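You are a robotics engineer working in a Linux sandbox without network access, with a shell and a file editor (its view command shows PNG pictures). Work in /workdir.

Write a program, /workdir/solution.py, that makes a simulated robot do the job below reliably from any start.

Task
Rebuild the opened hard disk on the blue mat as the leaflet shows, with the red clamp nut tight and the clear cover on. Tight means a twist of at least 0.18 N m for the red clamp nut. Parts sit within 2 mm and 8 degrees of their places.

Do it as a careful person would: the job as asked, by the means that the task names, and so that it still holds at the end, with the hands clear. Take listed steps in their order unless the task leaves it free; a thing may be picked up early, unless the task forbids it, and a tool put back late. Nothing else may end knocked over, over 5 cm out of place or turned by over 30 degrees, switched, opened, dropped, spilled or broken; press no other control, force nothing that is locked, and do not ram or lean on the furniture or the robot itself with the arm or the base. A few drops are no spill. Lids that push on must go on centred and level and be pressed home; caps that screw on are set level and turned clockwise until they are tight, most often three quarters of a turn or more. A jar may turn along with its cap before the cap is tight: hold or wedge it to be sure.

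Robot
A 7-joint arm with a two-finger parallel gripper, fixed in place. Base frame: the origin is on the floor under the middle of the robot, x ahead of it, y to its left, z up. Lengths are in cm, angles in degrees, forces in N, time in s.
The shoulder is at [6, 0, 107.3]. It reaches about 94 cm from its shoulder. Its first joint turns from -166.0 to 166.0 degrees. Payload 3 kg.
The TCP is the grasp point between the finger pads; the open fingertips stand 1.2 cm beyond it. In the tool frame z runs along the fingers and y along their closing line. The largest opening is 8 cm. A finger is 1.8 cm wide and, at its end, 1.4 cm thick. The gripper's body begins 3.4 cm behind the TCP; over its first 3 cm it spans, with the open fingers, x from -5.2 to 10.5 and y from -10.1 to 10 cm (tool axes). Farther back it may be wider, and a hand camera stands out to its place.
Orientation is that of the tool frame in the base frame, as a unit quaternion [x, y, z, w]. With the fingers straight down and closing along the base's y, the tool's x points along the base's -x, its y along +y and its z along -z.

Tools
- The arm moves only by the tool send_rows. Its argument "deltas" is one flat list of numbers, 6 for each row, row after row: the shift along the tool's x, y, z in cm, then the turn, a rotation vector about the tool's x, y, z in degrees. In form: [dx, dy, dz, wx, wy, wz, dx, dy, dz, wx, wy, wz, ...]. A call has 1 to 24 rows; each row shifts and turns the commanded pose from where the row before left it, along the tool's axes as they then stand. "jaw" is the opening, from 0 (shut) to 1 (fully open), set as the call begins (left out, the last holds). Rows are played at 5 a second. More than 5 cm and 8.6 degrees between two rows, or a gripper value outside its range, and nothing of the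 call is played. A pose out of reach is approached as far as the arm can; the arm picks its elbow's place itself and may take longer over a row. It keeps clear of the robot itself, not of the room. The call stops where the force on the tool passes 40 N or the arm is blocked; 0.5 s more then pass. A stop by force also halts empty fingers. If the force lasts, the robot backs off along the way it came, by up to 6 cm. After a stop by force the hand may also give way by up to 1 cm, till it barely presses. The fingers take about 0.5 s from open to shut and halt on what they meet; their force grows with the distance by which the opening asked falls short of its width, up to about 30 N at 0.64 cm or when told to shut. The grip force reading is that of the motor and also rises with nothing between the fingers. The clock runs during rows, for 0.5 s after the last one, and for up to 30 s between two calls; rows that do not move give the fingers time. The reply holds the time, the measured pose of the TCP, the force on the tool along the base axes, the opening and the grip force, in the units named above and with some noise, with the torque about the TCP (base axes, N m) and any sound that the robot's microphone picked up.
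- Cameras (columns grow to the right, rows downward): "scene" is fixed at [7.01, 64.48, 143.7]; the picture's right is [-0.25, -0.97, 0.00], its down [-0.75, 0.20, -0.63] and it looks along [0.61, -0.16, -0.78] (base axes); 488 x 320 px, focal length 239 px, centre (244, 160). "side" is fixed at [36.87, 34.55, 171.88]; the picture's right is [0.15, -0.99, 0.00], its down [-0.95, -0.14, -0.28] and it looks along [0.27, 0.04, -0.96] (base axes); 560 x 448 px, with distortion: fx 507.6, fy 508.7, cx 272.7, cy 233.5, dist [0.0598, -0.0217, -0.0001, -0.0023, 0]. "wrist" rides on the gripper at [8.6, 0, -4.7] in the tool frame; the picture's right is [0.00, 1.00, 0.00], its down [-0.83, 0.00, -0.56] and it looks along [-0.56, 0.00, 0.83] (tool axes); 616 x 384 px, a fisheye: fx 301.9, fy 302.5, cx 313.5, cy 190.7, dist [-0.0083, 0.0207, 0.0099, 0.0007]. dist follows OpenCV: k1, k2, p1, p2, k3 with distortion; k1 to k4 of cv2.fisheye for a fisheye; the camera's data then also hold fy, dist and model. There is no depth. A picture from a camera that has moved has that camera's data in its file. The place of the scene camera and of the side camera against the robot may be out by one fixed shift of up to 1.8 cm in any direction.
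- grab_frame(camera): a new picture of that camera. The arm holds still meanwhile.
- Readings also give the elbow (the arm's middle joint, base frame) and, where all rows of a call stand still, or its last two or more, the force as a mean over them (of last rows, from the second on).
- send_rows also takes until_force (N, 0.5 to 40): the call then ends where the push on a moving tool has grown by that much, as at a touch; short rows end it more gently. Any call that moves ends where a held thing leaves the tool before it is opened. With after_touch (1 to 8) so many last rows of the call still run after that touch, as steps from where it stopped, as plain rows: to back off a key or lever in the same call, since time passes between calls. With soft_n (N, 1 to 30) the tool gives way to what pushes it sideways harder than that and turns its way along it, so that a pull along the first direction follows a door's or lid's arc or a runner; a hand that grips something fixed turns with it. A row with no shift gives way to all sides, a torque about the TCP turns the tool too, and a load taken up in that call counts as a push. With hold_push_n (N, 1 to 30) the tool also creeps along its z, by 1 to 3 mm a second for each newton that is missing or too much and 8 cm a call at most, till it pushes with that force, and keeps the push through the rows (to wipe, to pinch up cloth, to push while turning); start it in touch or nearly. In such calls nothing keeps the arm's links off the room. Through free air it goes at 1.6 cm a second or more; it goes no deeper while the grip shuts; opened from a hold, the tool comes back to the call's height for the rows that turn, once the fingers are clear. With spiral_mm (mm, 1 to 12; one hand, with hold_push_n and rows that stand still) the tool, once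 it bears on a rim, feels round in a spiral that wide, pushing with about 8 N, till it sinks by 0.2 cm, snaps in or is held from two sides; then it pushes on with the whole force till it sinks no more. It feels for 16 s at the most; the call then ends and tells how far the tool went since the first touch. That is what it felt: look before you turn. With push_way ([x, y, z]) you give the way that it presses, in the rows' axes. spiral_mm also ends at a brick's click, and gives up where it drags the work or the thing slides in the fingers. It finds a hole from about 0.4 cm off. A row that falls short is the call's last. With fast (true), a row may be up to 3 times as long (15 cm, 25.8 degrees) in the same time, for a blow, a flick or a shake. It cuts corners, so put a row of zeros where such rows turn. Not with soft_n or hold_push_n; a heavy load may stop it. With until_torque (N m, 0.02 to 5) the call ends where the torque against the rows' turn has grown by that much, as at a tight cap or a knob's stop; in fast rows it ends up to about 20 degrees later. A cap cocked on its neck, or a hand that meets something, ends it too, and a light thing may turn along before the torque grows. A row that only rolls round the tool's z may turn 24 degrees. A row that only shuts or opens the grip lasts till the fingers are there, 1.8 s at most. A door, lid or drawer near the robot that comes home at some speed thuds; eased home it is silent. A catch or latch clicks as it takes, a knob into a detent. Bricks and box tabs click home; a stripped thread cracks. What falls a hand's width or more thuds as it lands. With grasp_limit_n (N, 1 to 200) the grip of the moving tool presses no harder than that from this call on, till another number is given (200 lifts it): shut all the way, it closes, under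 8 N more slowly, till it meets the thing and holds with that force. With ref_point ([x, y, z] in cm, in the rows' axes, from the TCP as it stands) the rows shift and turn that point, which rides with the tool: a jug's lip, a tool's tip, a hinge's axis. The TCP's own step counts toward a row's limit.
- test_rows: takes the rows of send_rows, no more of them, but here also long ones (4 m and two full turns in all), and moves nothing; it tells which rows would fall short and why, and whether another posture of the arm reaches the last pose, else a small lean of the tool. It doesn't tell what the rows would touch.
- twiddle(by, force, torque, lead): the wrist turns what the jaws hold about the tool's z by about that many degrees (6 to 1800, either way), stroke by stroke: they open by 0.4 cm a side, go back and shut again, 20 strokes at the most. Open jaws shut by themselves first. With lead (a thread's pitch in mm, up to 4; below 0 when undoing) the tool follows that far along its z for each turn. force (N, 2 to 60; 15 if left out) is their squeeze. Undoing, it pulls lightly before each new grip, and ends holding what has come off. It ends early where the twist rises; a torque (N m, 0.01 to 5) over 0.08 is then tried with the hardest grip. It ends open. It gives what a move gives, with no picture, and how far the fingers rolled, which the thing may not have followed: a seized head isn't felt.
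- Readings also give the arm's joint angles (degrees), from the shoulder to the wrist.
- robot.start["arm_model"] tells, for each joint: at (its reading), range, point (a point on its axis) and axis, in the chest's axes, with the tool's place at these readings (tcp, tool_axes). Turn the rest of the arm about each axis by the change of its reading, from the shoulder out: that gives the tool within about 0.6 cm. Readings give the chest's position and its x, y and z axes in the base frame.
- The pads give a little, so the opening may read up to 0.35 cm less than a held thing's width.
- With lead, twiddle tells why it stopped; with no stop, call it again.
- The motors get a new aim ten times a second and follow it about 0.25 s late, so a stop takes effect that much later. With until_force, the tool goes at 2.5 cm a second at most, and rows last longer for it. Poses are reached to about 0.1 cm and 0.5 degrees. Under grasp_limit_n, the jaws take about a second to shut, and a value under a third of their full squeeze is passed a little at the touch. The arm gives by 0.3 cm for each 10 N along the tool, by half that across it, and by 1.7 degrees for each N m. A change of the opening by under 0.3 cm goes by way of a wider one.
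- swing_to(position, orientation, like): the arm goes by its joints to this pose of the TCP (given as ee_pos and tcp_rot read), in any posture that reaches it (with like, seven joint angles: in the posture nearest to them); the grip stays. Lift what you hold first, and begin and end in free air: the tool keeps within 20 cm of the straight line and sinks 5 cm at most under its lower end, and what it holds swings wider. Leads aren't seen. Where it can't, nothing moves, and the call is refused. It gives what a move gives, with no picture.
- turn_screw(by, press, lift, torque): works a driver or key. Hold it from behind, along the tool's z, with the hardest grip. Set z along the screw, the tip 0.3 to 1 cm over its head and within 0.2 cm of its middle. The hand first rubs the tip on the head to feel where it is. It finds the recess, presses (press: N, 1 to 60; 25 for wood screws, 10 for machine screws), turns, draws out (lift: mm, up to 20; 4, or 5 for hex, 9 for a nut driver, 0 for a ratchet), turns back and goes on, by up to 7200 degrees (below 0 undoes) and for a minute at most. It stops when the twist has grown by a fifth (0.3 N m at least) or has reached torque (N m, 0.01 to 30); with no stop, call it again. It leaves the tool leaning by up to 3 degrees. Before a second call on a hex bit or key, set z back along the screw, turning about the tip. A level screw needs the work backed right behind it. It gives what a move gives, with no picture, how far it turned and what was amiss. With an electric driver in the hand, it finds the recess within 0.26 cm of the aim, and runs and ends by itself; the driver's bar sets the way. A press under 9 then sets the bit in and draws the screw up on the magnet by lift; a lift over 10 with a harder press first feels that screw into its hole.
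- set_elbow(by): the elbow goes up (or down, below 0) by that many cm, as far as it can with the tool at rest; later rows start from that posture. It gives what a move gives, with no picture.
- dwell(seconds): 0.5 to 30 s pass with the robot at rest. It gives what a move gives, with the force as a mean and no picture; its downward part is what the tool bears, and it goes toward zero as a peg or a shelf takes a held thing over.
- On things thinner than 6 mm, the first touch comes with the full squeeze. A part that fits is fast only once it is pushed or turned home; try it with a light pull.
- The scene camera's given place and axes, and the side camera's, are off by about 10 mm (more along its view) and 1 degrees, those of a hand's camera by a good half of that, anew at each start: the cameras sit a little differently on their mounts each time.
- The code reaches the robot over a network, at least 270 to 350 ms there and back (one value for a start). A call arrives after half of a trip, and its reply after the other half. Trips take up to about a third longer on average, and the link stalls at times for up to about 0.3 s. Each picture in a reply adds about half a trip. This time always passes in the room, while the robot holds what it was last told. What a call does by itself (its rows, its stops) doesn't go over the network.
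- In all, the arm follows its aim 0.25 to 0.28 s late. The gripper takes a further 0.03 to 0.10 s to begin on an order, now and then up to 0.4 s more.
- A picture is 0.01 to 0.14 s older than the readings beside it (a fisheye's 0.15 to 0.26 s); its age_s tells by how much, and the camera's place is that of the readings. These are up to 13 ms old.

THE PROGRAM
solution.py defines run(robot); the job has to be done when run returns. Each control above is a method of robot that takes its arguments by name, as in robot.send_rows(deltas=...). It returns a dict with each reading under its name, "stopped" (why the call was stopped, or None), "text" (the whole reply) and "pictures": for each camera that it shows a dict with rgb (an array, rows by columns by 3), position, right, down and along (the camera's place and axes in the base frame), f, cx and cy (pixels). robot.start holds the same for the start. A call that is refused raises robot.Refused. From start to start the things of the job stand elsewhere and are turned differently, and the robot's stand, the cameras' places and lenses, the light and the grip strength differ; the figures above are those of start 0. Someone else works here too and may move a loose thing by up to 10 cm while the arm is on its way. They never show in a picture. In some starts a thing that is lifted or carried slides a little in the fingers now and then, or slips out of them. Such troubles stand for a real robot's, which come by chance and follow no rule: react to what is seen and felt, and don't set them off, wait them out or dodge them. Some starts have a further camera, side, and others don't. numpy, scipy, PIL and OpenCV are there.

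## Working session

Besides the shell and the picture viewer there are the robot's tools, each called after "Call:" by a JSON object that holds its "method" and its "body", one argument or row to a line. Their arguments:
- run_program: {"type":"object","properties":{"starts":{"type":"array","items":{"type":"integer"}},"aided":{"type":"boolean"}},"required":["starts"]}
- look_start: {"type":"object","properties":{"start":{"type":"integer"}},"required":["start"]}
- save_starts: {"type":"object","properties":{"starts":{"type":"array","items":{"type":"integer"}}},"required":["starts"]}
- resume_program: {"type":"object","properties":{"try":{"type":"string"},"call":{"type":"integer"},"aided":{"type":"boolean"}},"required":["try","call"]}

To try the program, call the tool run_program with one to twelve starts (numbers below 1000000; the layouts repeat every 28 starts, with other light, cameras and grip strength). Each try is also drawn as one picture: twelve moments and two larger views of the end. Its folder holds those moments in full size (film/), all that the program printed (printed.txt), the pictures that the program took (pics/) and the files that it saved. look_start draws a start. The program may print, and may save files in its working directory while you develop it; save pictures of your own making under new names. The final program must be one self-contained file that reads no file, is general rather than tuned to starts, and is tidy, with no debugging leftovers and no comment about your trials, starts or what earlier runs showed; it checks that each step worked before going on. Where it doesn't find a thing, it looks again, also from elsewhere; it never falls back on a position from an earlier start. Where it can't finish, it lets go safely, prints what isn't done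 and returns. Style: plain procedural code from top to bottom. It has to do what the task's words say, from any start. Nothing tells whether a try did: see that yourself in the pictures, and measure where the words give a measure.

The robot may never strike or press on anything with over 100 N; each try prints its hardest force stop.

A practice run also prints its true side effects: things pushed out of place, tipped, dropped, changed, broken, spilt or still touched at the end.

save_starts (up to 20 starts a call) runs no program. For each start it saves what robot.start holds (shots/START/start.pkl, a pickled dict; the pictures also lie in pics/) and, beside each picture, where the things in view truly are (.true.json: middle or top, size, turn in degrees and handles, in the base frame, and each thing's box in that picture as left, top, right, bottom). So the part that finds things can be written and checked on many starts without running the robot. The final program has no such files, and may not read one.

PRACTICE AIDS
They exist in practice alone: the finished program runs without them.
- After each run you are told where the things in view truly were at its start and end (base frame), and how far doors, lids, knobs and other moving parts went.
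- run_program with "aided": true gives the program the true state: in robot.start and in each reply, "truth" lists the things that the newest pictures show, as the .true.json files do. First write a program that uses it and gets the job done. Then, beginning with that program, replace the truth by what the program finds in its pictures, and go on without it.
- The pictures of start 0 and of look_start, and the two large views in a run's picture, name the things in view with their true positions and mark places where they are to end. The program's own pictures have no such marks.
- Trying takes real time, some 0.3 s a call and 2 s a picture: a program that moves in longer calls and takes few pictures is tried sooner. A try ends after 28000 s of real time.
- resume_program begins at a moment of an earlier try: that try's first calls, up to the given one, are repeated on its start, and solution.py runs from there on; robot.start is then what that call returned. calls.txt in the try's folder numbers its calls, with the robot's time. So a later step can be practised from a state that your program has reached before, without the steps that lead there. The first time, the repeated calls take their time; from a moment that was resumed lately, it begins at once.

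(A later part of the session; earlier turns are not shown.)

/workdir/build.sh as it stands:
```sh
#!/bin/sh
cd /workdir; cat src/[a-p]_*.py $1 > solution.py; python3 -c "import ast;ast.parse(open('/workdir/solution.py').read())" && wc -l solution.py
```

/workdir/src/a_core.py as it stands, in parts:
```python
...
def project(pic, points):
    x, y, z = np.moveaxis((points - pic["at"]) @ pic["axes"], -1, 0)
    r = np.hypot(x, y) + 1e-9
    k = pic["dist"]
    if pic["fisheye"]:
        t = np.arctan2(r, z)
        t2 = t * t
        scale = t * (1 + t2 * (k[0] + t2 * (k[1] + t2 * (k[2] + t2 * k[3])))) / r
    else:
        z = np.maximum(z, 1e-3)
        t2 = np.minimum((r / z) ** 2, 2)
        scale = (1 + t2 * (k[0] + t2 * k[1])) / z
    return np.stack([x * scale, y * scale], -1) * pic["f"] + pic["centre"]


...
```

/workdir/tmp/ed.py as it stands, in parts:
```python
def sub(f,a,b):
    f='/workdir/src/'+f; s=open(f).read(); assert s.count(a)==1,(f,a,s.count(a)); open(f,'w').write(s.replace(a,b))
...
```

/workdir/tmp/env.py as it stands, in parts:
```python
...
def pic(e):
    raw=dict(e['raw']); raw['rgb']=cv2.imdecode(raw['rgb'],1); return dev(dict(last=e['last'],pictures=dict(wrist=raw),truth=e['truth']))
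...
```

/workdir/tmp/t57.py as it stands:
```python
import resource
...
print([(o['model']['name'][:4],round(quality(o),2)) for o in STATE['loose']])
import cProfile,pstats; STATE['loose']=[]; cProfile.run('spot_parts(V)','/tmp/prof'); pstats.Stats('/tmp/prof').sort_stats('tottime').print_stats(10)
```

```bash
cd /workdir; cat src/g_do.py src/x_debug.py src/x_drop.py; cat tmp/lg.sh
```

```text
def settle(robot, p, R, tolerance):
    for _ in range(4):
        shift, turn = p - STATE["p"], Rotation.from_matrix(R @ STATE["R"].T).as_rotvec(degrees=True)
        if np.linalg.norm(shift * (1, 1, 0.6)) < tolerance and np.linalg.norm(turn) < 0.7:
            break
        if not move(robot, STATE["aim"][0] + shift * (0.5, 0.5, 0.8), turned(0.5 * turn) @ STATE["aim"][1], until_force=8):
            break


def set_jaw(robot, opening):
    note(robot.send_rows(deltas=[0.0] * 6 * 4, jaw=opening / 8))
    if STATE["reply"]["finger_gap"] < opening - 0.15:
        log("slow jaw", opening, STATE["reply"]["finger_gap"])
        note(robot.dwell(seconds=1))


def rise(robot, height, step=0.5, **options):
    return move(robot, STATE["aim"][0] + height * UP, step=step, **options)


def is_holding(grip):
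    return -0.5 < STATE["reply"]["finger_gap"] - grip["width"] < 0.25


def held_pose(grip):
    R = STATE["R"] @ grip["R"].T
    return STATE["p"] - R @ grip["p"], R


def replace(old, new):
    STATE["loose"] = [thing for thing in STATE["loose"] if thing is not old] + [new]


def imprint(model, p, R, view):
    seen = fit(model, p, R, [view], [0.08, 0.05, 0.08, 0.5, 1.5, 0.5], (6, 3), STATE["R"])
    edges = visible_edges(model["edges"], seen["p"], seen["R"], view)
    uv, across, weight, offset = edge_hits(edges, seen["p"], seen["R"], view, 2.5)
    points = p + edges[:, 0] @ R.T
    side = unit(np.cross(edges[:, 1], (view["at"] - points) @ R))
    rate = ((project(view, points + 0.01 * side @ R.T) - project(view, points)) * across).sum(1) / 0.01
    edges[:, 0] += side * (((uv - project(view, points)) * across).sum(1) / rate)[:, None]
    return dict(model, edges=edges[(weight > 0.4) & (offset < 2)])


def slid_grip(grip, view):
    p, R = held_pose(grip)
    still = fit(grip["imprint"], p, R, [view], [0.02, 0.02, 0.03, 0.3, 0.3, 0.3], (2.5, 1.5))
    slid = max((fit(grip["imprint"], p - sag * UP, R, [view], [0.02, 0.02, 0.2, 0.3, 0.3, 0.3], (5, 3, 2, 1.5))
                for sag in (0.15, 0.35, 0.55, 0.75)), key=lambda seen: seen["support"])
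    log("carried", f"still {still['support']:.2f} slid {slid['support']:.2f} n {len(grip['imprint']['edges'])}", slid["p"] - p, true_grip(grip))
    if slid["support"] < still["support"] + 0.12:
        return grip
    return dict(grip, p=grip["p"] + R[2] * (p - slid["p"])[2])


def take(robot, thing, plan):
    model, grip, way = thing["model"], plan["grip"], plan["pick"]
    pose = way["pose"]
    p, R = tool_for(pose, grip)
    if not travel(robot, np.r_[p[:2], max(outline_of(thing)[:, 2].max() + 2.4, p[2] + 1.5)], R, jaw=way["opening"] / 8):
        STATE["failed"].append((p, R))
        return None
    seen = fit(model, pose["p"], pose["R"], [snap(robot)], [0.1, 0.1, 0.001, 0.001, 0.001, 1], (2.5, 1.5))
    log("hover", seen, pose)
    if quality(seen) < 0.3 * quality(thing):
        STATE["failed"].append((p, R))
        return None
    if move(robot, p + 0.25 * UP, R, step=0.5, until_force=6):
        settle(robot, p, R, 0.08)
        if grip["shallow"]:
            rise(robot, -0.25, 0.05, until_force=3)
    if np.linalg.norm(STATE["p"] - p) < 0.5:
        set_jaw(robot, 0)
        if is_holding(grip):
            view = snap_hand(robot)
            grip = dict(grip, p=grip["p"] + grip["R"] @ ((STATE["p"] - p) @ R * (1, 0, 1)))
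            grip["imprint"] = imprint(model, *held_pose(grip), view)
            log("gripped", true_grip(grip))
            if rise(robot, 1.2, 0.3, until_force=12, soft_n=2) and is_holding(grip):
                return grip
        log("missed")
        set_jaw(robot, way["opening"])
    STATE["failed"].append((p, R))
    rise(robot, 2)
    return None


def slide_down(robot, height):
    for _ in range(5):
        before = STATE["p"]
        rise(robot, height - before[2], 0.1, until_force=6, soft_n=1)
        log("lowered", STATE["p"] - before, "%.2f" % (STATE["p"][2] - height))
        if "force" not in (STATE["reply"]["stopped"] or "") or STATE["p"][2] < height + 0.2 or np.linalg.norm(STATE["p"] - before) < 0.03:
            break
    return STATE["p"][2] - height


def lower(robot, p, R, grip, depth):
    if move(robot, p + (depth + 0.3) * UP, R, step=0.3, until_force=8):
        settle(robot, p + (depth + 0.3) * UP, R, 0.05)
    for x, y in ((0.15, 0), (-0.15, 0), (0, 0.15), (0, -0.15), (0.3, 0), (-0.3, 0), (0, 0)):
        if not is_holding(grip) or slide_down(robot, p[2]) < max(depth - 0.7, 0.2) or not depth:
            return True
        rise(robot, 0.25)
        settle(robot, np.r_[(p + R @ (x, y, 0))[:2], STATE["p"][2]], R, 0.04)
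    slide_down(robot, p[2])
    return False


def bring(robot, way, grip):
    p, R = tool_for(way["pose"], grip)
    load = (way["pose"]["model"]["hull"] - grip["p"]) @ grip["R"]
    if travel(robot, p + (max(way["pose"]["depth"], way["left"]) + 1.3) * UP, R, load):
        return True
    if is_holding(grip):
        STATE["failed"].append((p, R))
        rise(robot, 2)
    return False


def put(robot, way, grip):
    pose = way["pose"]
    depth = max(pose["depth"] - way["left"], 0)
    grip = slid_grip(grip, snap_hand(robot))
    p, R = tool_for(pose, grip)
    if lower(robot, p + way["left"] * UP, R, grip, depth) and pose["model"] is COVER and depth:
        rise(robot, -0.8, 0.1, until_force=11)
    set_jaw(robot, way["opening"])
    if pose["model"] is PLATTER:
        rise(robot, 0.6, 0.2, soft_n=1)
        set_jaw(robot, 8)
    away = (depth + 1.5) * UP if tilt_of(-R) < 45 else 6 * unit(0.3 * UP - R[:, 2])
    move(robot, STATE["aim"][0] + away, step=0.5, soft_n=2)


def carry(robot, thing, plan):
    log("plan", show_plan(plan))
    grip = take(robot, thing, plan)
    if grip is None:
        return
    way = plan["place"]
    if not bring(robot, way, grip) and is_holding(grip):
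        way = dict(plan["pick"], pose=dict(plan["pick"]["pose"], depth=1.0))
        bring(robot, way, grip)
    if is_holding(grip):
        put(robot, way, grip)
        replace(thing, dict(way["pose"], handled=True))
    else:
        log("lost")
        back = (thing["p"] - STATE["p"])[:2]
        spot = STATE["p"][:2] + unit(back) * min(np.linalg.norm(back), 6)
        replace(thing, dict(thing, p=np.r_[spot, STATE["mat"]["p"][2] + 0.5 - lowest(thing["model"], thing["R"])], handled=True))


def sits_at(thing, seat):
    model, shift = seat["model"], thing["p"] - seat["p"]
    turn = seat["R"].T @ thing["R"]
    return (np.linalg.norm(shift[:2]) < 0.17 and abs(shift[2]) < (0.36 if model is NUT else 0.17) and tilt_of(turn) < 4
            and (not model["period"] or abs(wrap(bearing(turn[:, 0]), model["period"])) < 6)
            and thing["support"] > (0.28 if model is COVER else 0.35) and thing["colour"] > 0.4)


def choose(model):
    things = [thing for thing in STATE["loose"] if thing["model"] is model]
    return min(things, key=lambda thing: (not thing.get("handled"), not is_in_drive(thing), np.linalg.norm(thing["p"] - SHOULDER)), default=None)


def inspect(robot, guess, seat):
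    model, target = guess["model"], middle_of(guess)
    distance = 17 if model is COVER else 13.5
    views = look(robot, target, 2, distance)
    if np.linalg.norm(guess["p"] - seat["p"]) < 0.1:
        thing = refine(guess, views)
        log("seated", thing, guess)
        if sits_at(thing, seat) and thing["support"] > 0.6:
            return thing, views
    views += look(robot, target, 1, distance, earlier=views)
    thing = measure(guess, views, True)
    log("inspected", thing, guess)
    if (model is RAMP or model is FILTER) and tilt_of(thing["R"]) > 45 and thing["colour"] > 0.7:
        views += look(robot, middle_of(thing), 4, distance, 20, apart=60)
        thing = measure(thing, views, True)
        log("all round", thing, guess)
    return (thing if is_sure(thing) and is_new(thing, surroundings(guess)) else None), views


def locate(robot, guess, seat):
    near = guess and middle_of(guess)
    for shift in (0, 3, -3, None):
        views = []
        if guess:
            thing, views = inspect(robot, guess, seat)
            STATE["loose"] = [other for other in STATE["loose"] if other is not guess]
            if thing:
                STATE["loose"].append(dict(thing, handled=guess.get("handled")))
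                return STATE["loose"][-1]
        if shift is not None:
            close = [] if near is None else look(robot, near, 3, 18 + shift, 8, apart=50)
            spot_parts(survey(robot, shift) + close + (views if shift else []), near)
            log("searched", len(STATE["loose"]) + len(STATE["fitted"]))
            guess = choose(seat["model"])
    return None


def set_aside(robot, guess, seat):
    seat = dict(seat, model=guess["model"])
    thing = locate(robot, guess, seat)
    if thing and np.linalg.norm(thing["p"] - guess["p"]) < 3:
        plan = plan_moving(thing, False)
        if not plan:
            return False
        carry(robot, thing, plan)
        locate(robot, STATE["loose"][-1], seat)
    return True


def clear_drive(robot, seat):
    for _ in range(6):
        strays = [thing for thing in STATE["loose"] if thing["model"] is not seat["model"] and is_in_drive(thing)]
        if not strays:
            return True
        if not set_aside(robot, strays[0], seat):
            break
    return False


def tighten(robot, nut):
    p = np.r_[(STATE["drive"]["p"] + STATE["drive"]["R"] @ np.r_[HUB, 0])[:2], nut["p"][2] + 1.2]
    R = attitude(bearing(p - SHOULDER) + 45)
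    travel(robot, p + 2.5 * UP, R, jaw=4 / 8)
    if not move(robot, p + 0.2 * UP, R, step=0.5, until_force=6):
        rise(robot, 2)
        return False
    settle(robot, p, R, 0.05)
    for torque in (0.3, 0.3, 0.24):
        reply = note(robot.twiddle(by=900, force=25, torque=torque, lead=2))
        STATE["aim"] = STATE["p"], STATE["R"]
        log("twiddle", STATE["p"] - p)
        if "stopped:" in reply["text"]:
            break
    rise(robot, 2)
    return "rose to the torque" in reply["text"]


def fit_part(robot, seat):
    model, tight = seat["model"], False
    for _ in range(12):
        if not clear_drive(robot, seat):
            return False
        thing = locate(robot, choose(model), seat)
        if thing is None:
            return False
        if sits_at(thing, seat):
            if model is not NUT or (tight and thing["p"][2] < seat["p"][2] - 0.17):
                STATE["loose"] = [other for other in STATE["loose"] if other is not thing]
                STATE["fitted"].append(dict(seat, p=np.r_[seat["p"][:2], thing["p"][2]]) if model is NUT else seat)
                return True
            tight = tighten(robot, thing)
            replace(thing, dict(seat, handled=True))
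            continue
        plan = plan_fitting(thing, seat) or (tilt_of(thing["R"]) > 45 and plan_moving(thing, True)) or plan_moving(thing, False)
        if plan:
            carry(robot, thing, plan)
            continue
        log("no plan")
        obstacle = find_obstacle(thing)
        if not obstacle or not set_aside(robot, obstacle, seat):
            return False
    return False


def find_workplace(robot):
    pictures = list(robot.start["pictures"].values())
    for turn in (30, -60, 90, None):
        STATE["mat"] = find_mat([picture(raw) for raw in pictures], BENCH_HEIGHT)
        if STATE["mat"]:
            break
        if turn is None:
            return False
        move(robot, np.r_[STATE["p"][:2], BENCH_HEIGHT + 35])
        move(robot, SHOULDER + turned(turn * UP) @ (STATE["p"] - SHOULDER), turned(turn * UP) @ STATE["R"], still=2)
        pictures += [robot.grab_frame(camera=camera)["pictures"][camera] for camera in ("scene", "wrist")]
    for shift in (0, 3, -3):
        STATE["drive"], views = calibrate(robot, survey(robot, shift))
        if STATE["drive"]:
            height = STATE["drive"]["p"][2]
            STATE["mat"] = find_mat(views[:6], height) or dict(STATE["mat"], p=np.r_[STATE["mat"]["p"][:2], height])
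            STATE["boards"] = find_boards(views)
            spot_parts(views)
            log("found", len(STATE["loose"]))
            return True
    return False


def let_go(robot):
    STATE["aim"] = STATE["p"], STATE["R"]
    if STATE["reply"]["finger_gap"] > 0.5 and STATE["reply"]["grip_force"] > 8:
        rise(robot, STATE["mat"]["p"][2] - STATE["p"][2], until_force=4)
        set_jaw(robot, min(STATE["reply"]["finger_gap"] + 1, 8))
    rise(robot, 10, 2)


def run(robot):
    STATE.update({"bias": np.zeros(3), "camera error": np.zeros(6), "gain": np.ones(3, np.float32),
                  "loose": [], "fitted": [], "failed": []})
    note(robot.start)
    STATE["aim"] = STATE["p"], STATE["R"]
    try:
        if find_workplace(robot):
            for step in STEPS:
                STATE["step"] = step[0]["name"]
                if not fit_part(robot, seat_for(*step)):
                    break
        else:
            print("The drive on the blue mat was not found.")
    except robot.Refused as refusal:
        print("The robot refused a call:", refusal)
    let_go(robot)
    left = [model["name"] for model, *_ in STEPS[len(STATE["fitted"]):]]
    print("Not fitted: " + ", ".join(left) if left else "All parts are fitted, the nut is tight and the cover is on.")

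import pickle, time
DEBUG = dict(log=[], t0=time.time(), lines=[], robot=None, last={})
TRUTH = {"orange ramp": "orange head ramp", "silver yoke": "silver magnet yoke", "blue yoke": "blue magnet yoke", "white filter": "white air filter", "clear cover": "clear service cover"}
def plain(x):
    if isinstance(x, dict): return {k: (v["name"] if k == "model" and isinstance(v, dict) else plain(v)) for k, v in x.items() if k not in ("views", "view", "reference", "imprint")}
    if isinstance(x, (list, tuple)): return [plain(v) for v in x]
    return x
def fmt(a, n=2): return "[" + " ".join(f"{x:.{n}f}" for x in np.ravel(a)) + "]"
def true_grip(grip):
    DEBUG["log"].append(dict(tag="grip", items=[plain(grip)], step=STATE.get("step"), model=grip["imprint"]["name"]))
    model = grip["imprint"]; p, R = held_pose(grip); c = p + R @ [-0.88 * (model["name"] == "head stack"), 0, model["height"] / 2]
    ts = [t for t in DEBUG["last"].get("truth") or [] if t["name"] == TRUTH.get(model["name"], model["name"])]
    if not ts: return ""
    t = min(ts, key=lambda t: np.linalg.norm(np.array(t["centre"]) - c))
    return "TRUE " + fmt((np.array(t["centre"]) - c) @ STATE["R"]) + f" tilt {t['tilt'] - tilt_of(R):.0f}"
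def show_plan(pl):
    DEBUG["log"].append(dict(tag="planned", items=[plain(pl)], step=STATE.get("step")))
    g = pl['grip']; p, R = tool_for(pl['pick']['pose'], g); p2, R2 = tool_for(pl['place']['pose'], g)
    return '%s %s %.1f(%.1f %.1f %.1f) w%.1f L%.2f lean %d/%d tilt %d' % (pl['place']['pose']['model']['name'][:5], 'fit' if pl['place']['pose']['depth'] else 'MOVE', pl['cost'], g['cost'], pl['pick']['cost'], pl['place']['cost'], g['width'], pl['place']['left'], tilt_of(-R), tilt_of(-R2), tilt_of(pl['place']['pose']['R']))
def log(tag, *items):
    r = STATE["reply"]; text = ""
    if len(items) == 2 and isinstance(items[0], dict):
        a, b = items
        text = f"q {a['support']:.2f}*{a['colour']:.2f} "
        ts = [t for t in DEBUG["last"].get("truth") or [] if t["name"] == TRUTH.get(a["model"]["name"], a["model"]["name"])]
        if ts:
            c = middle_of(a) - 0.88 * a["R"][:, 0] * (a["model"] is HEAD); t = min(ts, key=lambda t: np.linalg.norm(t["centre"] - c))
            if np.linalg.norm(t["centre"] - c) > 0.25 or abs(t["tilt"] - tilt_of(a["R"])) > 3 or t["tilt"] > 3: text += f"TRUE {fmt(t['centre'] - c, 1)} z {t['centre'][2]} tilt {t['tilt']}/{tilt_of(a['R']):.0f} "
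        text += "d " + fmt((a["p"] - b["p"]) @ STATE["drive"]["R"]) + " r " + fmt(Rotation.from_matrix(b["R"].T @ a["R"]).as_rotvec(degrees=True), 0)
    elif items: text = " ".join(fmt(i) if isinstance(i, np.ndarray) else str(plain(i)) for i in items)
    extra = [l for l in r["text"].split("\n") if l.split(":")[0] not in ("clock", "ee_pos", "tcp_rot", "force", "mean force", "ft_torque", "finger_gap", "grip_force", "joint angles", "elbow", "chest position", "chest axes", "joints allow a turn about the tool's z of", "truth") and not l.startswith("stopped in")]
    line = f"{r['clock']:.0f} #{DEBUG.get('calls')} p{sum('raw' in e for e in DEBUG['log'])-1} {str(STATE.get('step'))[:8]}: {tag} {text}" + (f" gap {r['finger_gap']} F {fmt(r.get('mean force') or r['force'], 1)} " if tag in ("gripped", "missed", "lowered", "lost", "carried") else " ") + " ".join(x[:160] for x in extra)
    DEBUG["lines"].append(line); DEBUG["log"].append(dict(tag=tag, items=plain(items), step=STATE.get("step"), loose=plain(STATE["loose"]) if tag in ("found", "searched", "plan", "no plan") else None, fitted=plain(STATE["fitted"]) if tag in ("plan", "no plan", "searched") else None))
    open("log.txt", "a").write(line + "\n")
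_snap = snap
def snap(robot):
    view = _snap(robot); r = DEBUG["last"]; raw = dict(r["pictures"]["wrist"]); raw["rgb"] = cv2.imencode(".png", raw["rgb"])[1]
    DEBUG["log"].append(dict(raw=raw, truth=r.get("truth"), last={k: v for k, v in STATE["reply"].items() if k not in ("pictures", "truth")}, step=STATE.get("step")))
    return view
class Spy:
    def __init__(self, robot): self.robot = robot; self.start = robot.start; self.Refused = robot.Refused; DEBUG["calls"] = 0
    def __getattr__(self, name):
        def call(**k):
            r = getattr(self.robot, name)(**k); DEBUG["last"] = r; DEBUG["calls"] += 1
            sound = [l for l in r.get("text", "").split("\n") if l.startswith("sound") or "heard" in l]
            if (r.get("stopped") and name != "twiddle") or sound: open("log.txt", "a").write(f"   #{DEBUG['calls']} {name} {str(r['stopped']).split(';')[0][:120].replace('the force on the tool changed by as much as was asked', 'FORCE')} at {r['ee_pos']} F {r['force']} gap {r['finger_gap']} {sound or ''}\n")
            return r
        return call
_run = run
def run(robot):
    try: _run(Spy(robot))
    finally:
        pickle.dump(dict(log=DEBUG["log"], state=plain({k: v for k, v in STATE.items() if k != "reply"})), open("data.pkl", "wb"))
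        print("real", round(time.time() - DEBUG["t0"]), "clock", STATE["reply"]["clock"])

import os
NUMBER = int(os.getcwd().split("start")[-1].split("/")[0]) if "start" in os.getcwd() else os.getpid()
RNG = np.random.default_rng(NUMBER)
DROPS = {0: [0, 1, 6, 7, 10, 11], 1: [0, 2, 5, 8, 9, 10], 2: [3, 4, 7, 8, 10, 11], 3: [0, 4, 6, 7, 8, 9]}[NUMBER % 4]
_bring = bring
class Dropper:
    def __init__(s, robot, width): s.robot = robot; s.Refused = robot.Refused; s.width = width; s.done = False
    def __getattr__(s, name): return getattr(s.robot, name)
    def send_rows(s, deltas, **k):
        D = np.reshape(deltas, (-1, 6)); n = len(D) - 2
        if s.done or n < 3: return s.robot.send_rows(deltas=deltas, **k)
        s.done = True; i = int(RNG.integers(1, n))
        s.robot.send_rows(deltas=D[:i].ravel().tolist())
        s.robot.send_rows(deltas=D[i:i + 3].ravel().tolist(), jaw=min(s.width + 1.0, 8) / 8)
        r = s.robot.send_rows(deltas=[0.0] * 18, jaw=0); s.where = f"row {i}/{n}"
        return dict(r, stopped="the held thing left the tool")
def bring(robot, way, grip):
    n = len(STATE["fitted"])
    if n in DROPS and way["pose"]["depth"] and way["pose"]["model"] is STEPS[n][0]:
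        DROPS.remove(n); d = Dropper(robot, grip["width"]); ok = _bring(d, way, grip); log("DROPPED", getattr(d, "where", "not"))
        return ok
    return _bring(robot, way, grip)
#!/usr/bin/env python3
import sys,re
W=int(sys.argv[2]) if len(sys.argv)>2 else 170
for l in open(f'/workdir/runs/{sys.argv[1]}/log.txt'):
    l=l.rstrip()
    if 'twiddle' in l and 'rose to' in l or ': lost' in l and '--' not in sys.argv or re.search(r': (hover q 0\.[4-9]|inspected q 0\.[5-9].\*(0\.[7-9]|1)\S* d \[-?0\.[01]. -?0\.[01]. -?0\.[01].\]|seated q 0\.[4-9].\*(0\.[6-9]|1)\S* d \[-?0\.0. -?0\.0. -?0\.0.\] r \[-?[012] -?[012] -?[0-3]\]|gripped|lowered \[.*\] -?0\.[01]. |short .*|(seated|inspected) q 0\.[3-9].\*(0\.[6-9]|1)\S* d \[-?0\.0. -?0\.0. -?0\.0.\] r \[-?[012] -?[012] -?[0-3]\]|plan .* fit |twiddle .*900|found 12)',l): continue
    m=re.search(r'carried still (\S+) slid (\S+) .*TRUE \[(\S+) (\S+) (\S+)\] tilt (\S+)',l)
    if m and float(m[2])<float(m[1])+0.12 and abs(float(m[3]))<0.2 and float(m[5])<0.05 and abs(float(m[6]))<3: continue
    if l.startswith('   #') and 'FORCE' in l: continue
    l=re.sub(r' gap .*','',re.sub(r' F \[.*','',l)).replace('send_rows stopped in','')
    print(re.sub('fingers rolled.*torque asked for','TIGHT',l)[:W])
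```

```bash
cd /workdir; cat > tmp/e1.py <<'EOF'
exec(open('tmp/ed.py').read())
sub('b_see.py' if False else 'a_core.py', '''    x, y, z = np.moveaxis((points - pic["at"]) @ pic["axes"], -1, 0)
    r = np.hypot(x, y) + 1e-9
''', '''    local = (points - pic["at"]) @ pic["axes"]
    x, y, z = local[..., 0], local[..., 1], local[..., 2]
    r = np.sqrt(x * x + y * y) + 1e-9
''')
sub('a_core.py', '''    return np.stack([x * scale, y * scale], -1) * pic["f"] + pic["centre"]
''', '''    return local[..., :2] * scale[..., None] * pic["f"] + pic["centre"]
''')
EOF
cat tmp/ed.py; python3 tmp/e1.py; grep -n "def project" -A 16 src/a_core.py; cat tmp/t57.py
```

```text
def sub(f,a,b):
    f='/workdir/src/'+f; s=open(f).read(); assert s.count(a)==1,(f,a,s.count(a)); open(f,'w').write(s.replace(a,b))
def between(f,a,b,new):
    f='/workdir/src/'+f; s=open(f).read(); i=s.index(a); j=s.index(b,i+1) if b else len(s); open(f,'w').write(s[:i]+new+s[j:])
71:def project(pic, points):
72-    local = (points - pic["at"]) @ pic["axes"]
73-    x, y, z = local[..., 0], local[..., 1], local[..., 2]
74-    r = np.sqrt(x * x + y * y) + 1e-9
75-    k = pic["dist"]
76-    if pic["fisheye"]:
77-        t = np.arctan2(r, z)
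78-        t2 = t * t
79-        scale = t * (1 + t2 * (k[0] + t2 * (k[1] + t2 * (k[2] + t2 * k[3])))) / r
80-    else:
81-        z = np.maximum(z, 1e-3)
82-        t2 = np.minimum((r / z) ** 2, 2)
83-        scale = (1 + t2 * (k[0] + t2 * k[1])) / z
84-    return local[..., :2] * scale[..., None] * pic["f"] + pic["centre"]
85-
86-
87-def picture(raw):
import resource
mb('start'); import numpy, cv2; mb('np cv2'); import scipy.optimize, scipy.spatial.transform, scipy.ndimage; mb('scipy')
exec(open('/workdir/tmp/env.py').read()); mb('env')
L=runlog('019_start173'); P=pics(L)[:14]; del L; mb('log'); V=[pic(p) for p in P]; mb('views')
t=time.time(); find_mat(V[:6],75.15); mb('mat'); d=find_drive(V[:6]); mb('drive %.0f'%(time.time()-t)); solve_camera(d,V[6:],V[:6]); mb('camera %.0f'%(time.time()-t)); find_boards(V); mb('boards')
STATE['loose']=[]; STATE['fitted']=[]; spot_parts(V); mb('parts %.0f'%(time.time()-t))
print([(o['model']['name'][:4],round(quality(o),2)) for o in STATE['loose']])
import cProfile,pstats; STATE['loose']=[]; cProfile.run('spot_parts(V)','/tmp/prof'); pstats.Stats('/tmp/prof').sort_stats('tottime').print_stats(10)
```

```bash
cd /workdir; ./build.sh src/x_debug.py; timeout 500 python3 tmp/t57.py 2>&1 | tail -32
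```

```text
1389 solution.py
start 10 now 10
np cv2 42 now 43
scipy 90 now 90
env 95 now 95
log 133 now 103
views 202 now 189
mat 202 now 200
drive 4 210 now 200
camera 6 227 now 192
boards 227 now 199
parts 59 285 now 212
[('oran', np.float64(0.85)), ('plat', np.float64(0.87)), ('plat', np.float64(0.92)), ('plat', np.float64(0.9)), ('spac', np.float64(0.77)), ('spac', np.float64(0.73)), ('red ', np.float64(0.93)), ('silv', np.float64(0.78)), ('head', np.float64(0.69)), ('blue', np.float64(0.84)), ('whit', np.float64(0.84)), ('clea', np.float64(0.55))]
Tue Dec 22 02:23:50 2026    /tmp/prof

         15024659 function calls (15021481 primitive calls) in 59.296 seconds

   Ordered by: internal time
   List reduced from 249 to 10 due to restriction <10>

   ncalls  tottime  percall  cumtime  percall filename:lineno(function)
   349090   14.142    0.000   14.142    0.000 <string>:71(project)
    16070    9.036    0.001   12.088    0.001 <string>:203(mean_of_windows)
   452076    7.238    0.000    7.238    0.000 {method 'reduce' of 'numpy.ufunc' objects}
       25    5.352    0.214   21.275    0.851 <string>:159(evidence)
    36934    4.008    0.000    4.008    0.000 {remap}
    22246    3.411    0.000   14.723    0.001 <string>:131(misfit)
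       70    1.596    0.023   16.843    0.241 <string>:211(search)
     6832    1.143    0.000    2.793    0.000 <string>:104(edge_hits)
  1907624    1.039    0.000    1.471    0.000 <string>:206(<genexpr>)
  1907624    1.009    0.000    1.388    0.000 <string>:207(<genexpr>)
```

Call:
{"method": "run_program", "body": {
  "starts": [242,250,237,227,238,247,245,249],
  "aided": true
}}

```text
start 242: the program ran to its end; ended at 880 s after 421 calls; force stops 0; side effects: none; picture: runs/030_start242/film.png
truly, at the start (base frame, cm): platter middle [47.5, 65.5, 77.3], turned -44.0 degrees; spacer ring middle [55.8, 57.1, 77.2], turned -50.0 degrees; platter middle [41.0, 58.6, 77.3], turned -44.0 degrees; spacer ring middle [51.3, 53.3, 77.2], turned -50.0 degrees; platter middle [34.4, 51.7, 77.3], turned -44.0 degrees; orange head ramp middle [48.6, 28.6, 75.9], turned -139.0 degrees; silver magnet yoke middle [61.9, 25.3, 77.1], turned -55.0 degrees; head stack middle [84.1, 42.6, 75.9], turned 124.0 degrees; blue magnet yoke middle [64.3, 21.8, 76.9], turned -55.0 degrees; white air filter middle [47.9, 35.3, 76.0], turned -123.0 degrees; clear service cover middle [74.5, 33.7, 77.3], turned -150.0 degrees; red clamp nut middle [46.8, 49.5, 77.4], turned -50.0 degrees; purple cache battery middle [23.0, 64.0, 77.3], turned -57.0 degrees; black fan middle [17.3, 69.7, 78.2], turned -35.0 degrees
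truly, at the end (base frame, cm): platter middle [59.3, 47.0, 77.8], turned -82.0 degrees; spacer ring middle [59.3, 47.0, 77.6], turned -94.0 degrees; platter middle [59.3, 47.0, 77.3], turned -93.0 degrees; spacer ring middle [59.3, 47.0, 77.0], turned -62.0 degrees; platter middle [59.3, 47.0, 76.8], turned -53.0 degrees; orange head ramp middle [57.4, 43.5, 77.0], turned -16.0 degrees; silver magnet yoke middle [64.0, 41.5, 76.8], turned -17.0 degrees; head stack middle [61.3, 42.3, 77.3], turned -16.0 degrees; blue magnet yoke middle [64.0, 41.4, 77.4], turned -17.0 degrees; white air filter middle [66.5, 44.3, 77.1], turned 135.0 degrees; clear service cover middle [61.2, 44.8, 79.0], turned 135.0 degrees; red clamp nut middle [59.3, 47.0, 78.3], turned -102.0 degrees; ring board middle [51.3, 53.3, 76.2], turned -50.0 degrees; platter board middle [41.0, 58.6, 76.4], turned -44.0 degrees; parts board middle [65.2, 20.5, 76.4], turned -55.0 degrees; leaflet middle [72.0, 74.5, 88.3], turned -41.0 degrees
All parts are fitted, the nut is tight and the cover is on.
real 1484 clock 879.4

start 250: the program ran to its end; ended at 1028 s after 483 calls; force stops 0; side effects: none; picture: runs/030_start250/film.png
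truly, at the start (base frame, cm): platter middle [54.1, 50.6, 77.3], turned -46.0 degrees; spacer ring middle [56.8, 38.0, 77.2], turned -41.0 degrees; platter middle [47.3, 44.0, 77.3], turned -46.0 degrees; spacer ring middle [52.9, 33.6, 77.2], turned -41.0 degrees; platter middle [40.5, 37.4, 77.3], turned -46.0 degrees; orange head ramp middle [70.9, 19.2, 75.9], turned -45.0 degrees; silver magnet yoke middle [69.6, 10.3, 77.1], turned -47.0 degrees; head stack middle [60.8, 11.6, 75.9], turned 45.0 degrees; blue magnet yoke middle [72.5, 7.2, 76.9], turned -47.0 degrees; white air filter middle [77.7, 34.5, 76.0], turned 6.0 degrees; clear service cover middle [86.8, 22.3, 77.3], turned 144.0 degrees; red clamp nut middle [49.0, 29.2, 77.4], turned -41.0 degrees
truly, at the end (base frame, cm): platter middle [66.4, 32.9, 77.8], turned -173.0 degrees; spacer ring middle [66.4, 32.9, 77.6], turned 117.0 degrees; platter middle [66.4, 32.9, 77.3], turned -107.0 degrees; spacer ring middle [66.4, 32.9, 77.0], turned -51.0 degrees; platter middle [66.4, 32.9, 76.8], turned -37.0 degrees; orange head ramp middle [64.5, 29.4, 77.0], turned -17.0 degrees; silver magnet yoke middle [71.1, 27.3, 76.8], turned -17.0 degrees; head stack middle [68.3, 28.2, 77.3], turned -18.0 degrees; blue magnet yoke middle [71.1, 27.3, 77.4], turned 162.0 degrees; white air filter middle [73.6, 30.1, 77.1], turned -45.0 degrees; clear service cover middle [68.3, 30.8, 79.0], turned 135.0 degrees; red clamp nut middle [66.4, 32.9, 78.3], turned -149.0 degrees; ring board middle [52.9, 33.6, 76.2], turned -41.0 degrees; platter board middle [47.3, 44.0, 76.4], turned -46.0 degrees; leaflet middle [89.7, 54.9, 88.3], turned -47.0 degrees; parts board middle [73.6, 6.1, 76.4], turned -47.0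 degrees
All parts are fitted, the nut is tight and the cover is on.
real 1730 clock 1028.3

start 237: the program ran to its end; ended at 979 s after 450 calls; force stops 0; side effects: none; picture: runs/030_start237/film.png
truly, at the start (base frame, cm): platter middle [43.7, 62.7, 77.3], turned -45.0 degrees; spacer ring middle [56.0, 58.3, 77.2], turned -41.0 degrees; platter middle [36.9, 56.0, 77.3], turned -45.0 degrees; spacer ring middle [52.2, 53.8, 77.2], turned -41.0 degrees; platter middle [30.2, 49.4, 77.3], turned -45.0 degrees; orange head ramp middle [51.2, 17.3, 75.9], turned 154.0 degrees; silver magnet yoke middle [56.0, 26.6, 77.1], turned -53.0 degrees; head stack middle [67.2, 35.0, 75.9], turned 51.0 degrees; blue magnet yoke middle [58.5, 23.2, 76.9], turned -53.0 degrees; white air filter middle [45.6, 34.8, 76.0], turned -109.0 degrees; clear service cover middle [79.8, 24.4, 77.3], turned 103.0 degrees; red clamp nut middle [48.3, 49.4, 77.4], turned -41.0 degrees; purple cache battery middle [19.4, 60.5, 77.3], turned -57.0 degrees; platter board middle [36.9, 56.0, 76.4], turned -45.0 degrees; black fan middle [13.8, 66.1, 78.2], turned -35.0 degrees; orange boot stick middle [27.1, 69.6, 78.2], turned -45.0 degrees
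truly, at the end (base frame, cm): platter middle [55.8, 43.5, 77.8], turned 151.0 degrees; spacer ring middle [55.8, 43.5, 77.6], turned 167.0 degrees; platter middle [55.8, 43.5, 77.3], turned -55.0 degrees; spacer ring middle [55.8, 43.5, 77.0], turned -57.0 degrees; platter middle [55.8, 43.5, 76.8], turned -61.0 degrees; orange head ramp middle [53.9, 39.9, 77.0], turned -16.0 degrees; silver magnet yoke middle [60.5, 37.9, 76.8], turned -17.0 degrees; head stack middle [57.7, 38.8, 77.3], turned -18.0 degrees; blue magnet yoke middle [60.5, 37.9, 77.4], turned -17.0 degrees; white air filter middle [62.9, 40.8, 77.1], turned 135.0 degrees; clear service cover middle [57.6, 41.4, 79.0], turned 135.0 degrees; red clamp nut middle [55.8, 43.5, 78.3], turned -108.0 degrees; ring board middle [52.2, 53.8, 76.2], turned -41.0 degrees; parts board middle [59.5, 21.9, 76.4], turned -53.0 degrees; leaflet middle [79.4, 60.7, 88.3], turned -46.0 degrees; platter board middle [36.9, 56.0, 76.4], turned -45.0 degrees
All parts are fitted, the nut is tight and the cover is on.
real 1593 clock 979.0

start 227: the program ran to its end; ended at 866 s after 408 calls; force stops 0; side effects: none; picture: runs/030_start227/film.png
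truly, at the start (base frame, cm): platter middle [38.6, 64.2, 77.3], turned -46.0 degrees; spacer ring middle [47.3, 55.5, 77.2], turned -53.0 degrees; platter middle [31.8, 57.5, 77.3], turned -46.0 degrees; spacer ring middle [42.6, 52.0, 77.2], turned -53.0 degrees; platter middle [25.0, 50.9, 77.3], turned -46.0 degrees; orange head ramp middle [36.0, 33.9, 75.9], turned -47.0 degrees; silver magnet yoke middle [49.5, 32.3, 77.1], turned -49.0 degrees; head stack middle [61.7, 41.5, 77.5], turned -22.0 degrees; blue magnet yoke middle [52.2, 29.1, 76.9], turned -49.0 degrees; white air filter middle [63.8, 33.4, 76.0], turned 81.0 degrees; clear service cover middle [78.6, 29.4, 77.3], turned -64.0 degrees; red clamp nut middle [37.9, 48.5, 77.4], turned -53.0 degrees; parts board middle [53.2, 27.8, 76.4], turned -49.0 degrees; brass chip shield middle [79.3, 7.6, 76.9], turned -45.0 degrees; blue corner bumper middle [79.9, -2.1, 75.8], turned -37.0 degrees; green bridge board middle [82.9, 11.1, 77.0], turned -45.0 degrees
truly, at the end (base frame, cm): platter middle [52.3, 47.0, 77.8], turned -64.0 degrees; spacer ring middle [52.2, 47.0, 77.6], turned -62.0 degrees; platter middle [52.3, 47.0, 77.3], turned -61.0 degrees; spacer ring middle [52.2, 47.0, 77.0], turned -61.0 degrees; platter middle [52.3, 47.0, 76.8], turned -61.0 degrees; orange head ramp middle [50.4, 43.5, 77.0], turned -17.0 degrees; silver magnet yoke middle [56.9, 41.5, 76.8], turned -17.0 degrees; head stack middle [54.2, 42.3, 77.3], turned -16.0 degrees; blue magnet yoke middle [57.0, 41.4, 77.4], turned -17.0 degrees; white air filter middle [59.4, 44.3, 77.1], turned 135.0 degrees; clear service cover middle [54.1, 44.9, 79.0], turned -45.0 degrees; red clamp nut middle [52.3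, 47.0, 78.3], turned -153.0 degrees; ring board middle [42.6, 52.0, 76.2], turned -53.0 degrees; parts board middle [53.2, 27.8, 76.4], turned -49.0 degrees; leaflet middle [70.9, 70.1, 88.3], turned -40.0 degrees; platter board middle [31.8, 57.5, 76.4], turned -46.0 degrees
All parts are fitted, the nut is tight and the cover is on.
real 1317 clock 865.6

start 238: the program ran to its end; ended at 855 s after 403 calls; force stops 0; side effects: none; picture: runs/030_start238/film.png
truly, at the start (base frame, cm): platter middle [53.5, 64.4, 77.3], turned -48.0 degrees; spacer ring middle [51.6, 46.2, 77.2], turned -14.0 degrees; platter middle [46.4, 58.1, 77.3], turned -48.0 degrees; spacer ring middle [50.1, 40.5, 77.2], turned -14.0 degrees; platter middle [39.4, 51.8, 77.3], turned -48.0 degrees; orange head ramp middle [58.9, 19.5, 75.9], turned 146.0 degrees; silver magnet yoke middle [67.0, 21.4, 77.1], turned -45.0 degrees; head stack middle [68.9, 45.8, 77.1], turned 60.0 degrees; blue magnet yoke middle [69.9, 18.5, 76.9], turned -45.0 degrees; white air filter middle [38.7, 34.3, 76.0], turned -127.0 degrees; clear service cover middle [83.7, 30.1, 77.3], turned 134.0 degrees; red clamp nut middle [48.6, 34.8, 77.4], turned -14.0 degrees; parts board middle [71.1, 17.3, 76.4], turned -45.0 degrees; ring board middle [50.1, 40.5, 76.2], turned -14.0 degrees
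truly, at the end (base frame, cm): platter middle [62.9, 43.5, 77.8], turned 176.0 degrees; spacer ring middle [62.9, 43.5, 77.6], turned 135.0 degrees; platter middle [62.9, 43.5, 77.3], turned -145.0 degrees; spacer ring middle [62.9, 43.5, 77.0], turned -23.0 degrees; platter middle [62.9, 43.5, 76.8], turned -57.0 degrees; orange head ramp middle [60.9, 39.9, 77.0], turned -18.0 degrees; silver magnet yoke middle [67.6, 37.9, 76.8], turned -18.0 degrees; head stack middle [64.8, 38.8, 77.3], turned -17.0 degrees; blue magnet yoke middle [67.6, 37.9, 77.4], turned -17.0 degrees; white air filter middle [70.0, 40.7, 77.1], turned 135.0 degrees; clear service cover middle [64.8, 41.4, 79.0], turned 135.0 degrees; red clamp nut middle [62.9, 43.5, 78.3], turned -68.0 degrees; ring board middle [50.1, 40.5, 76.2], turned -14.0 degrees; platter board middle [46.4, 58.1, 76.4], turned -48.0 degrees; parts board middle [71.1, 17.3, 76.4], turned -45.0 degrees; leaflet middle [91.1, 60.3, 88.3], turned -47.0 degrees
All parts are fitted, the nut is tight and the cover is on.
real 1453 clock 854.6

start 247: the program ran to its end; ended at 828 s after 395 calls; force stops 0; side effects: none; picture: runs/030_start247/film.png
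truly, at the start (base frame, cm): platter middle [53.0, 57.5, 77.3], turned -43.0 degrees; spacer ring middle [59.0, 50.5, 77.2], turned -45.0 degrees; platter middle [46.6, 50.6, 77.3], turned -43.0 degrees; spacer ring middle [54.8, 46.3, 77.2], turned -45.0 degrees; platter middle [40.2, 43.6, 77.3], turned -43.0 degrees; orange head ramp middle [60.0, 31.4, 75.9], turned 105.0 degrees; silver magnet yoke middle [69.2, 17.6, 77.1], turned -17.0 degrees; head stack middle [68.1, 34.5, 77.1], turned 118.0 degrees; blue magnet yoke middle [73.2, 16.4, 76.9], turned -17.0 degrees; white air filter middle [63.7, 48.4, 76.0], turned 45.0 degrees; clear service cover middle [85.7, 28.8, 77.3], turned -49.0 degrees; red clamp nut middle [50.6, 42.2, 77.4], turned -45.0 degrees
truly, at the end (base frame, cm): platter middle [66.4, 39.9, 77.8], turned -89.0 degrees; spacer ring middle [66.4, 39.9, 77.6], turned -145.0 degrees; platter middle [66.4, 40.0, 77.3], turned -42.0 degrees; spacer ring middle [66.4, 39.9, 77.0], turned -61.0 degrees; platter middle [66.4, 40.0, 76.8], turned -44.0 degrees; orange head ramp middle [64.5, 36.4, 77.0], turned -17.0 degrees; silver magnet yoke middle [71.1, 34.4, 76.8], turned -17.0 degrees; head stack middle [68.3, 35.3, 77.3], turned -18.0 degrees; blue magnet yoke middle [71.1, 34.4, 77.4], turned -17.0 degrees; white air filter middle [73.5, 37.2, 77.1], turned -45.0 degrees; clear service cover middle [68.3, 37.8, 79.0], turned -45.0 degrees; red clamp nut middle [66.4, 40.0, 78.3], turned -106.0 degrees; ring board middle [54.8, 46.3, 76.2], turned -45.0 degrees; parts board middle [74.8, 16.0, 76.4], turned -17.0 degrees; platter board middle [46.6, 50.6, 76.4], turned -43.0 degrees; leaflet middle [92.0, 56.1, 88.3], turned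 -43.0 degrees
All parts are fitted, the nut is tight and the cover is on.
real 1343 clock 827.8

start 245: the program ran to its end; ended at 879 s after 402 calls; force stops 0; side effects: none; picture: runs/030_start245/film.png
truly, at the start (base frame, cm): platter middle [33.0, 71.9, 77.3], turned -48.0 degrees; spacer ring middle [34.5, 61.4, 77.2], turned -42.0 degrees; platter middle [26.0, 65.4, 77.3], turned -48.0 degrees; spacer ring middle [30.6, 57.0, 77.2], turned -42.0 degrees; platter middle [19.0, 59.0, 77.3], turned -48.0 degrees; orange head ramp middle [43.8, 64.4, 75.9], turned 152.0 degrees; silver magnet yoke middle [51.7, 37.0, 77.1], turned -34.0 degrees; head stack middle [58.2, 51.2, 75.9], turned 108.0 degrees; blue magnet yoke middle [55.2, 34.6, 76.9], turned -34.0 degrees; white air filter middle [38.7, 67.1, 76.0], turned -29.0 degrees; clear service cover middle [33.6, 39.1, 77.3], turned 144.0 degrees; red clamp nut middle [26.6, 52.6, 77.4], turned -42.0 degrees; purple cache battery middle [5.3, 67.5, 77.3], turned -57.0 degrees; ring board middle [30.6, 57.0, 76.2], turned -42.0 degrees; black fan middle [-0.4, 73.2, 78.2], turned -35.0 degrees; platter board middle [26.0, 65.4, 76.4], turned -48.0 degrees
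truly, at the end (base frame, cm): platter middle [41.6, 50.6, 77.8], turned -144.0 degrees; spacer ring middle [41.6, 50.5, 77.6], turned -113.0 degrees; platter middle [41.6, 50.6, 77.3], turned -71.0 degrees; spacer ring middle [41.6, 50.5, 77.0], turned -58.0 degrees; platter middle [41.6, 50.6, 76.8], turned -70.0 degrees; orange head ramp middle [39.8, 47.0, 77.0], turned -17.0 degrees; silver magnet yoke middle [46.4, 45.0, 76.8], turned -17.0 degrees; head stack middle [43.6, 45.8, 77.3], turned -17.0 degrees; blue magnet yoke middle [46.4, 45.0, 77.4], turned -17.0 degrees; white air filter middle [48.8, 47.8, 77.1], turned -45.0 degrees; clear service cover middle [43.5, 48.5, 79.0], turned 135.0 degrees; red clamp nut middle [41.6, 50.6, 78.3], turned -105.0 degrees; ring board middle [30.6, 57.0, 76.2], turned -42.0 degrees; parts board middle [56.5, 33.7, 76.4], turned -34.0 degrees; platter board middle [26.0, 65.4, 76.4], turned -48.0 degrees; leaflet middle [64.8, 72.9, 88.3], turned -47.0 degrees
All parts are fitted, the nut is tight and the cover is on.
real 1405 clock 878.8

start 249: the program ran to its end; ended at 864 s after 399 calls; force stops 0; side effects: none; picture: runs/030_start249/film.png
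truly, at the start (base frame, cm): platter middle [56.9, 61.2, 77.3], turned -45.0 degrees; spacer ring middle [61.1, 49.4, 77.2], turned -46.0 degrees; platter middle [50.2, 54.4, 77.3], turned -45.0 degrees; spacer ring middle [56.8, 45.4, 77.2], turned -46.0 degrees; platter middle [43.5, 47.7, 77.3], turned -45.0 degrees; orange head ramp middle [56.1, 24.4, 75.9], turned -133.0 degrees; silver magnet yoke middle [65.4, 21.0, 77.1], turned -42.0 degrees; head stack middle [88.9, 14.2, 75.9], turned -166.0 degrees; blue magnet yoke middle [68.6, 18.2, 76.9], turned -42.0 degrees; white air filter middle [80.6, 11.3, 76.0], turned -119.0 degrees; clear service cover middle [82.9, 28.1, 77.3], turned -154.0 degrees; red clamp nut middle [52.6, 41.3, 77.4], turned -46.0 degrees; parts board middle [69.8, 17.2, 76.4], turned -42.0 degrees
truly, at the end (base frame, cm): platter middle [66.4, 40.0, 77.8], turned -59.0 degrees; spacer ring middle [66.4, 40.0, 77.6], turned -61.0 degrees; platter middle [66.4, 39.9, 77.3], turned -45.0 degrees; spacer ring middle [66.4, 40.0, 77.0], turned -62.0 degrees; platter middle [66.4, 40.0, 76.8], turned -45.0 degrees; orange head ramp middle [64.5, 36.4, 77.0], turned -17.0 degrees; silver magnet yoke middle [71.1, 34.4, 76.8], turned -17.0 degrees; head stack middle [68.3, 35.2, 77.3], turned -17.0 degrees; blue magnet yoke middle [71.1, 34.4, 77.4], turned 163.0 degrees; white air filter middle [73.5, 37.1, 77.1], turned -45.0 degrees; clear service cover middle [68.3, 37.8, 79.0], turned -45.0 degrees; red clamp nut middle [66.4, 40.0, 78.3], turned -128.0 degrees; ring board middle [56.8, 45.4, 76.2], turned -46.0 degrees; parts board middle [69.8, 17.2, 76.4], turned -42.0 degrees; leaflet middle [95.3, 54.5, 88.3], turned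 -42.0 degrees; platter board middle [50.2, 54.4, 76.4], turned -45.0 degrees
All parts are fitted, the nut is tight and the cover is on.
real 1330 clock 863.7
```

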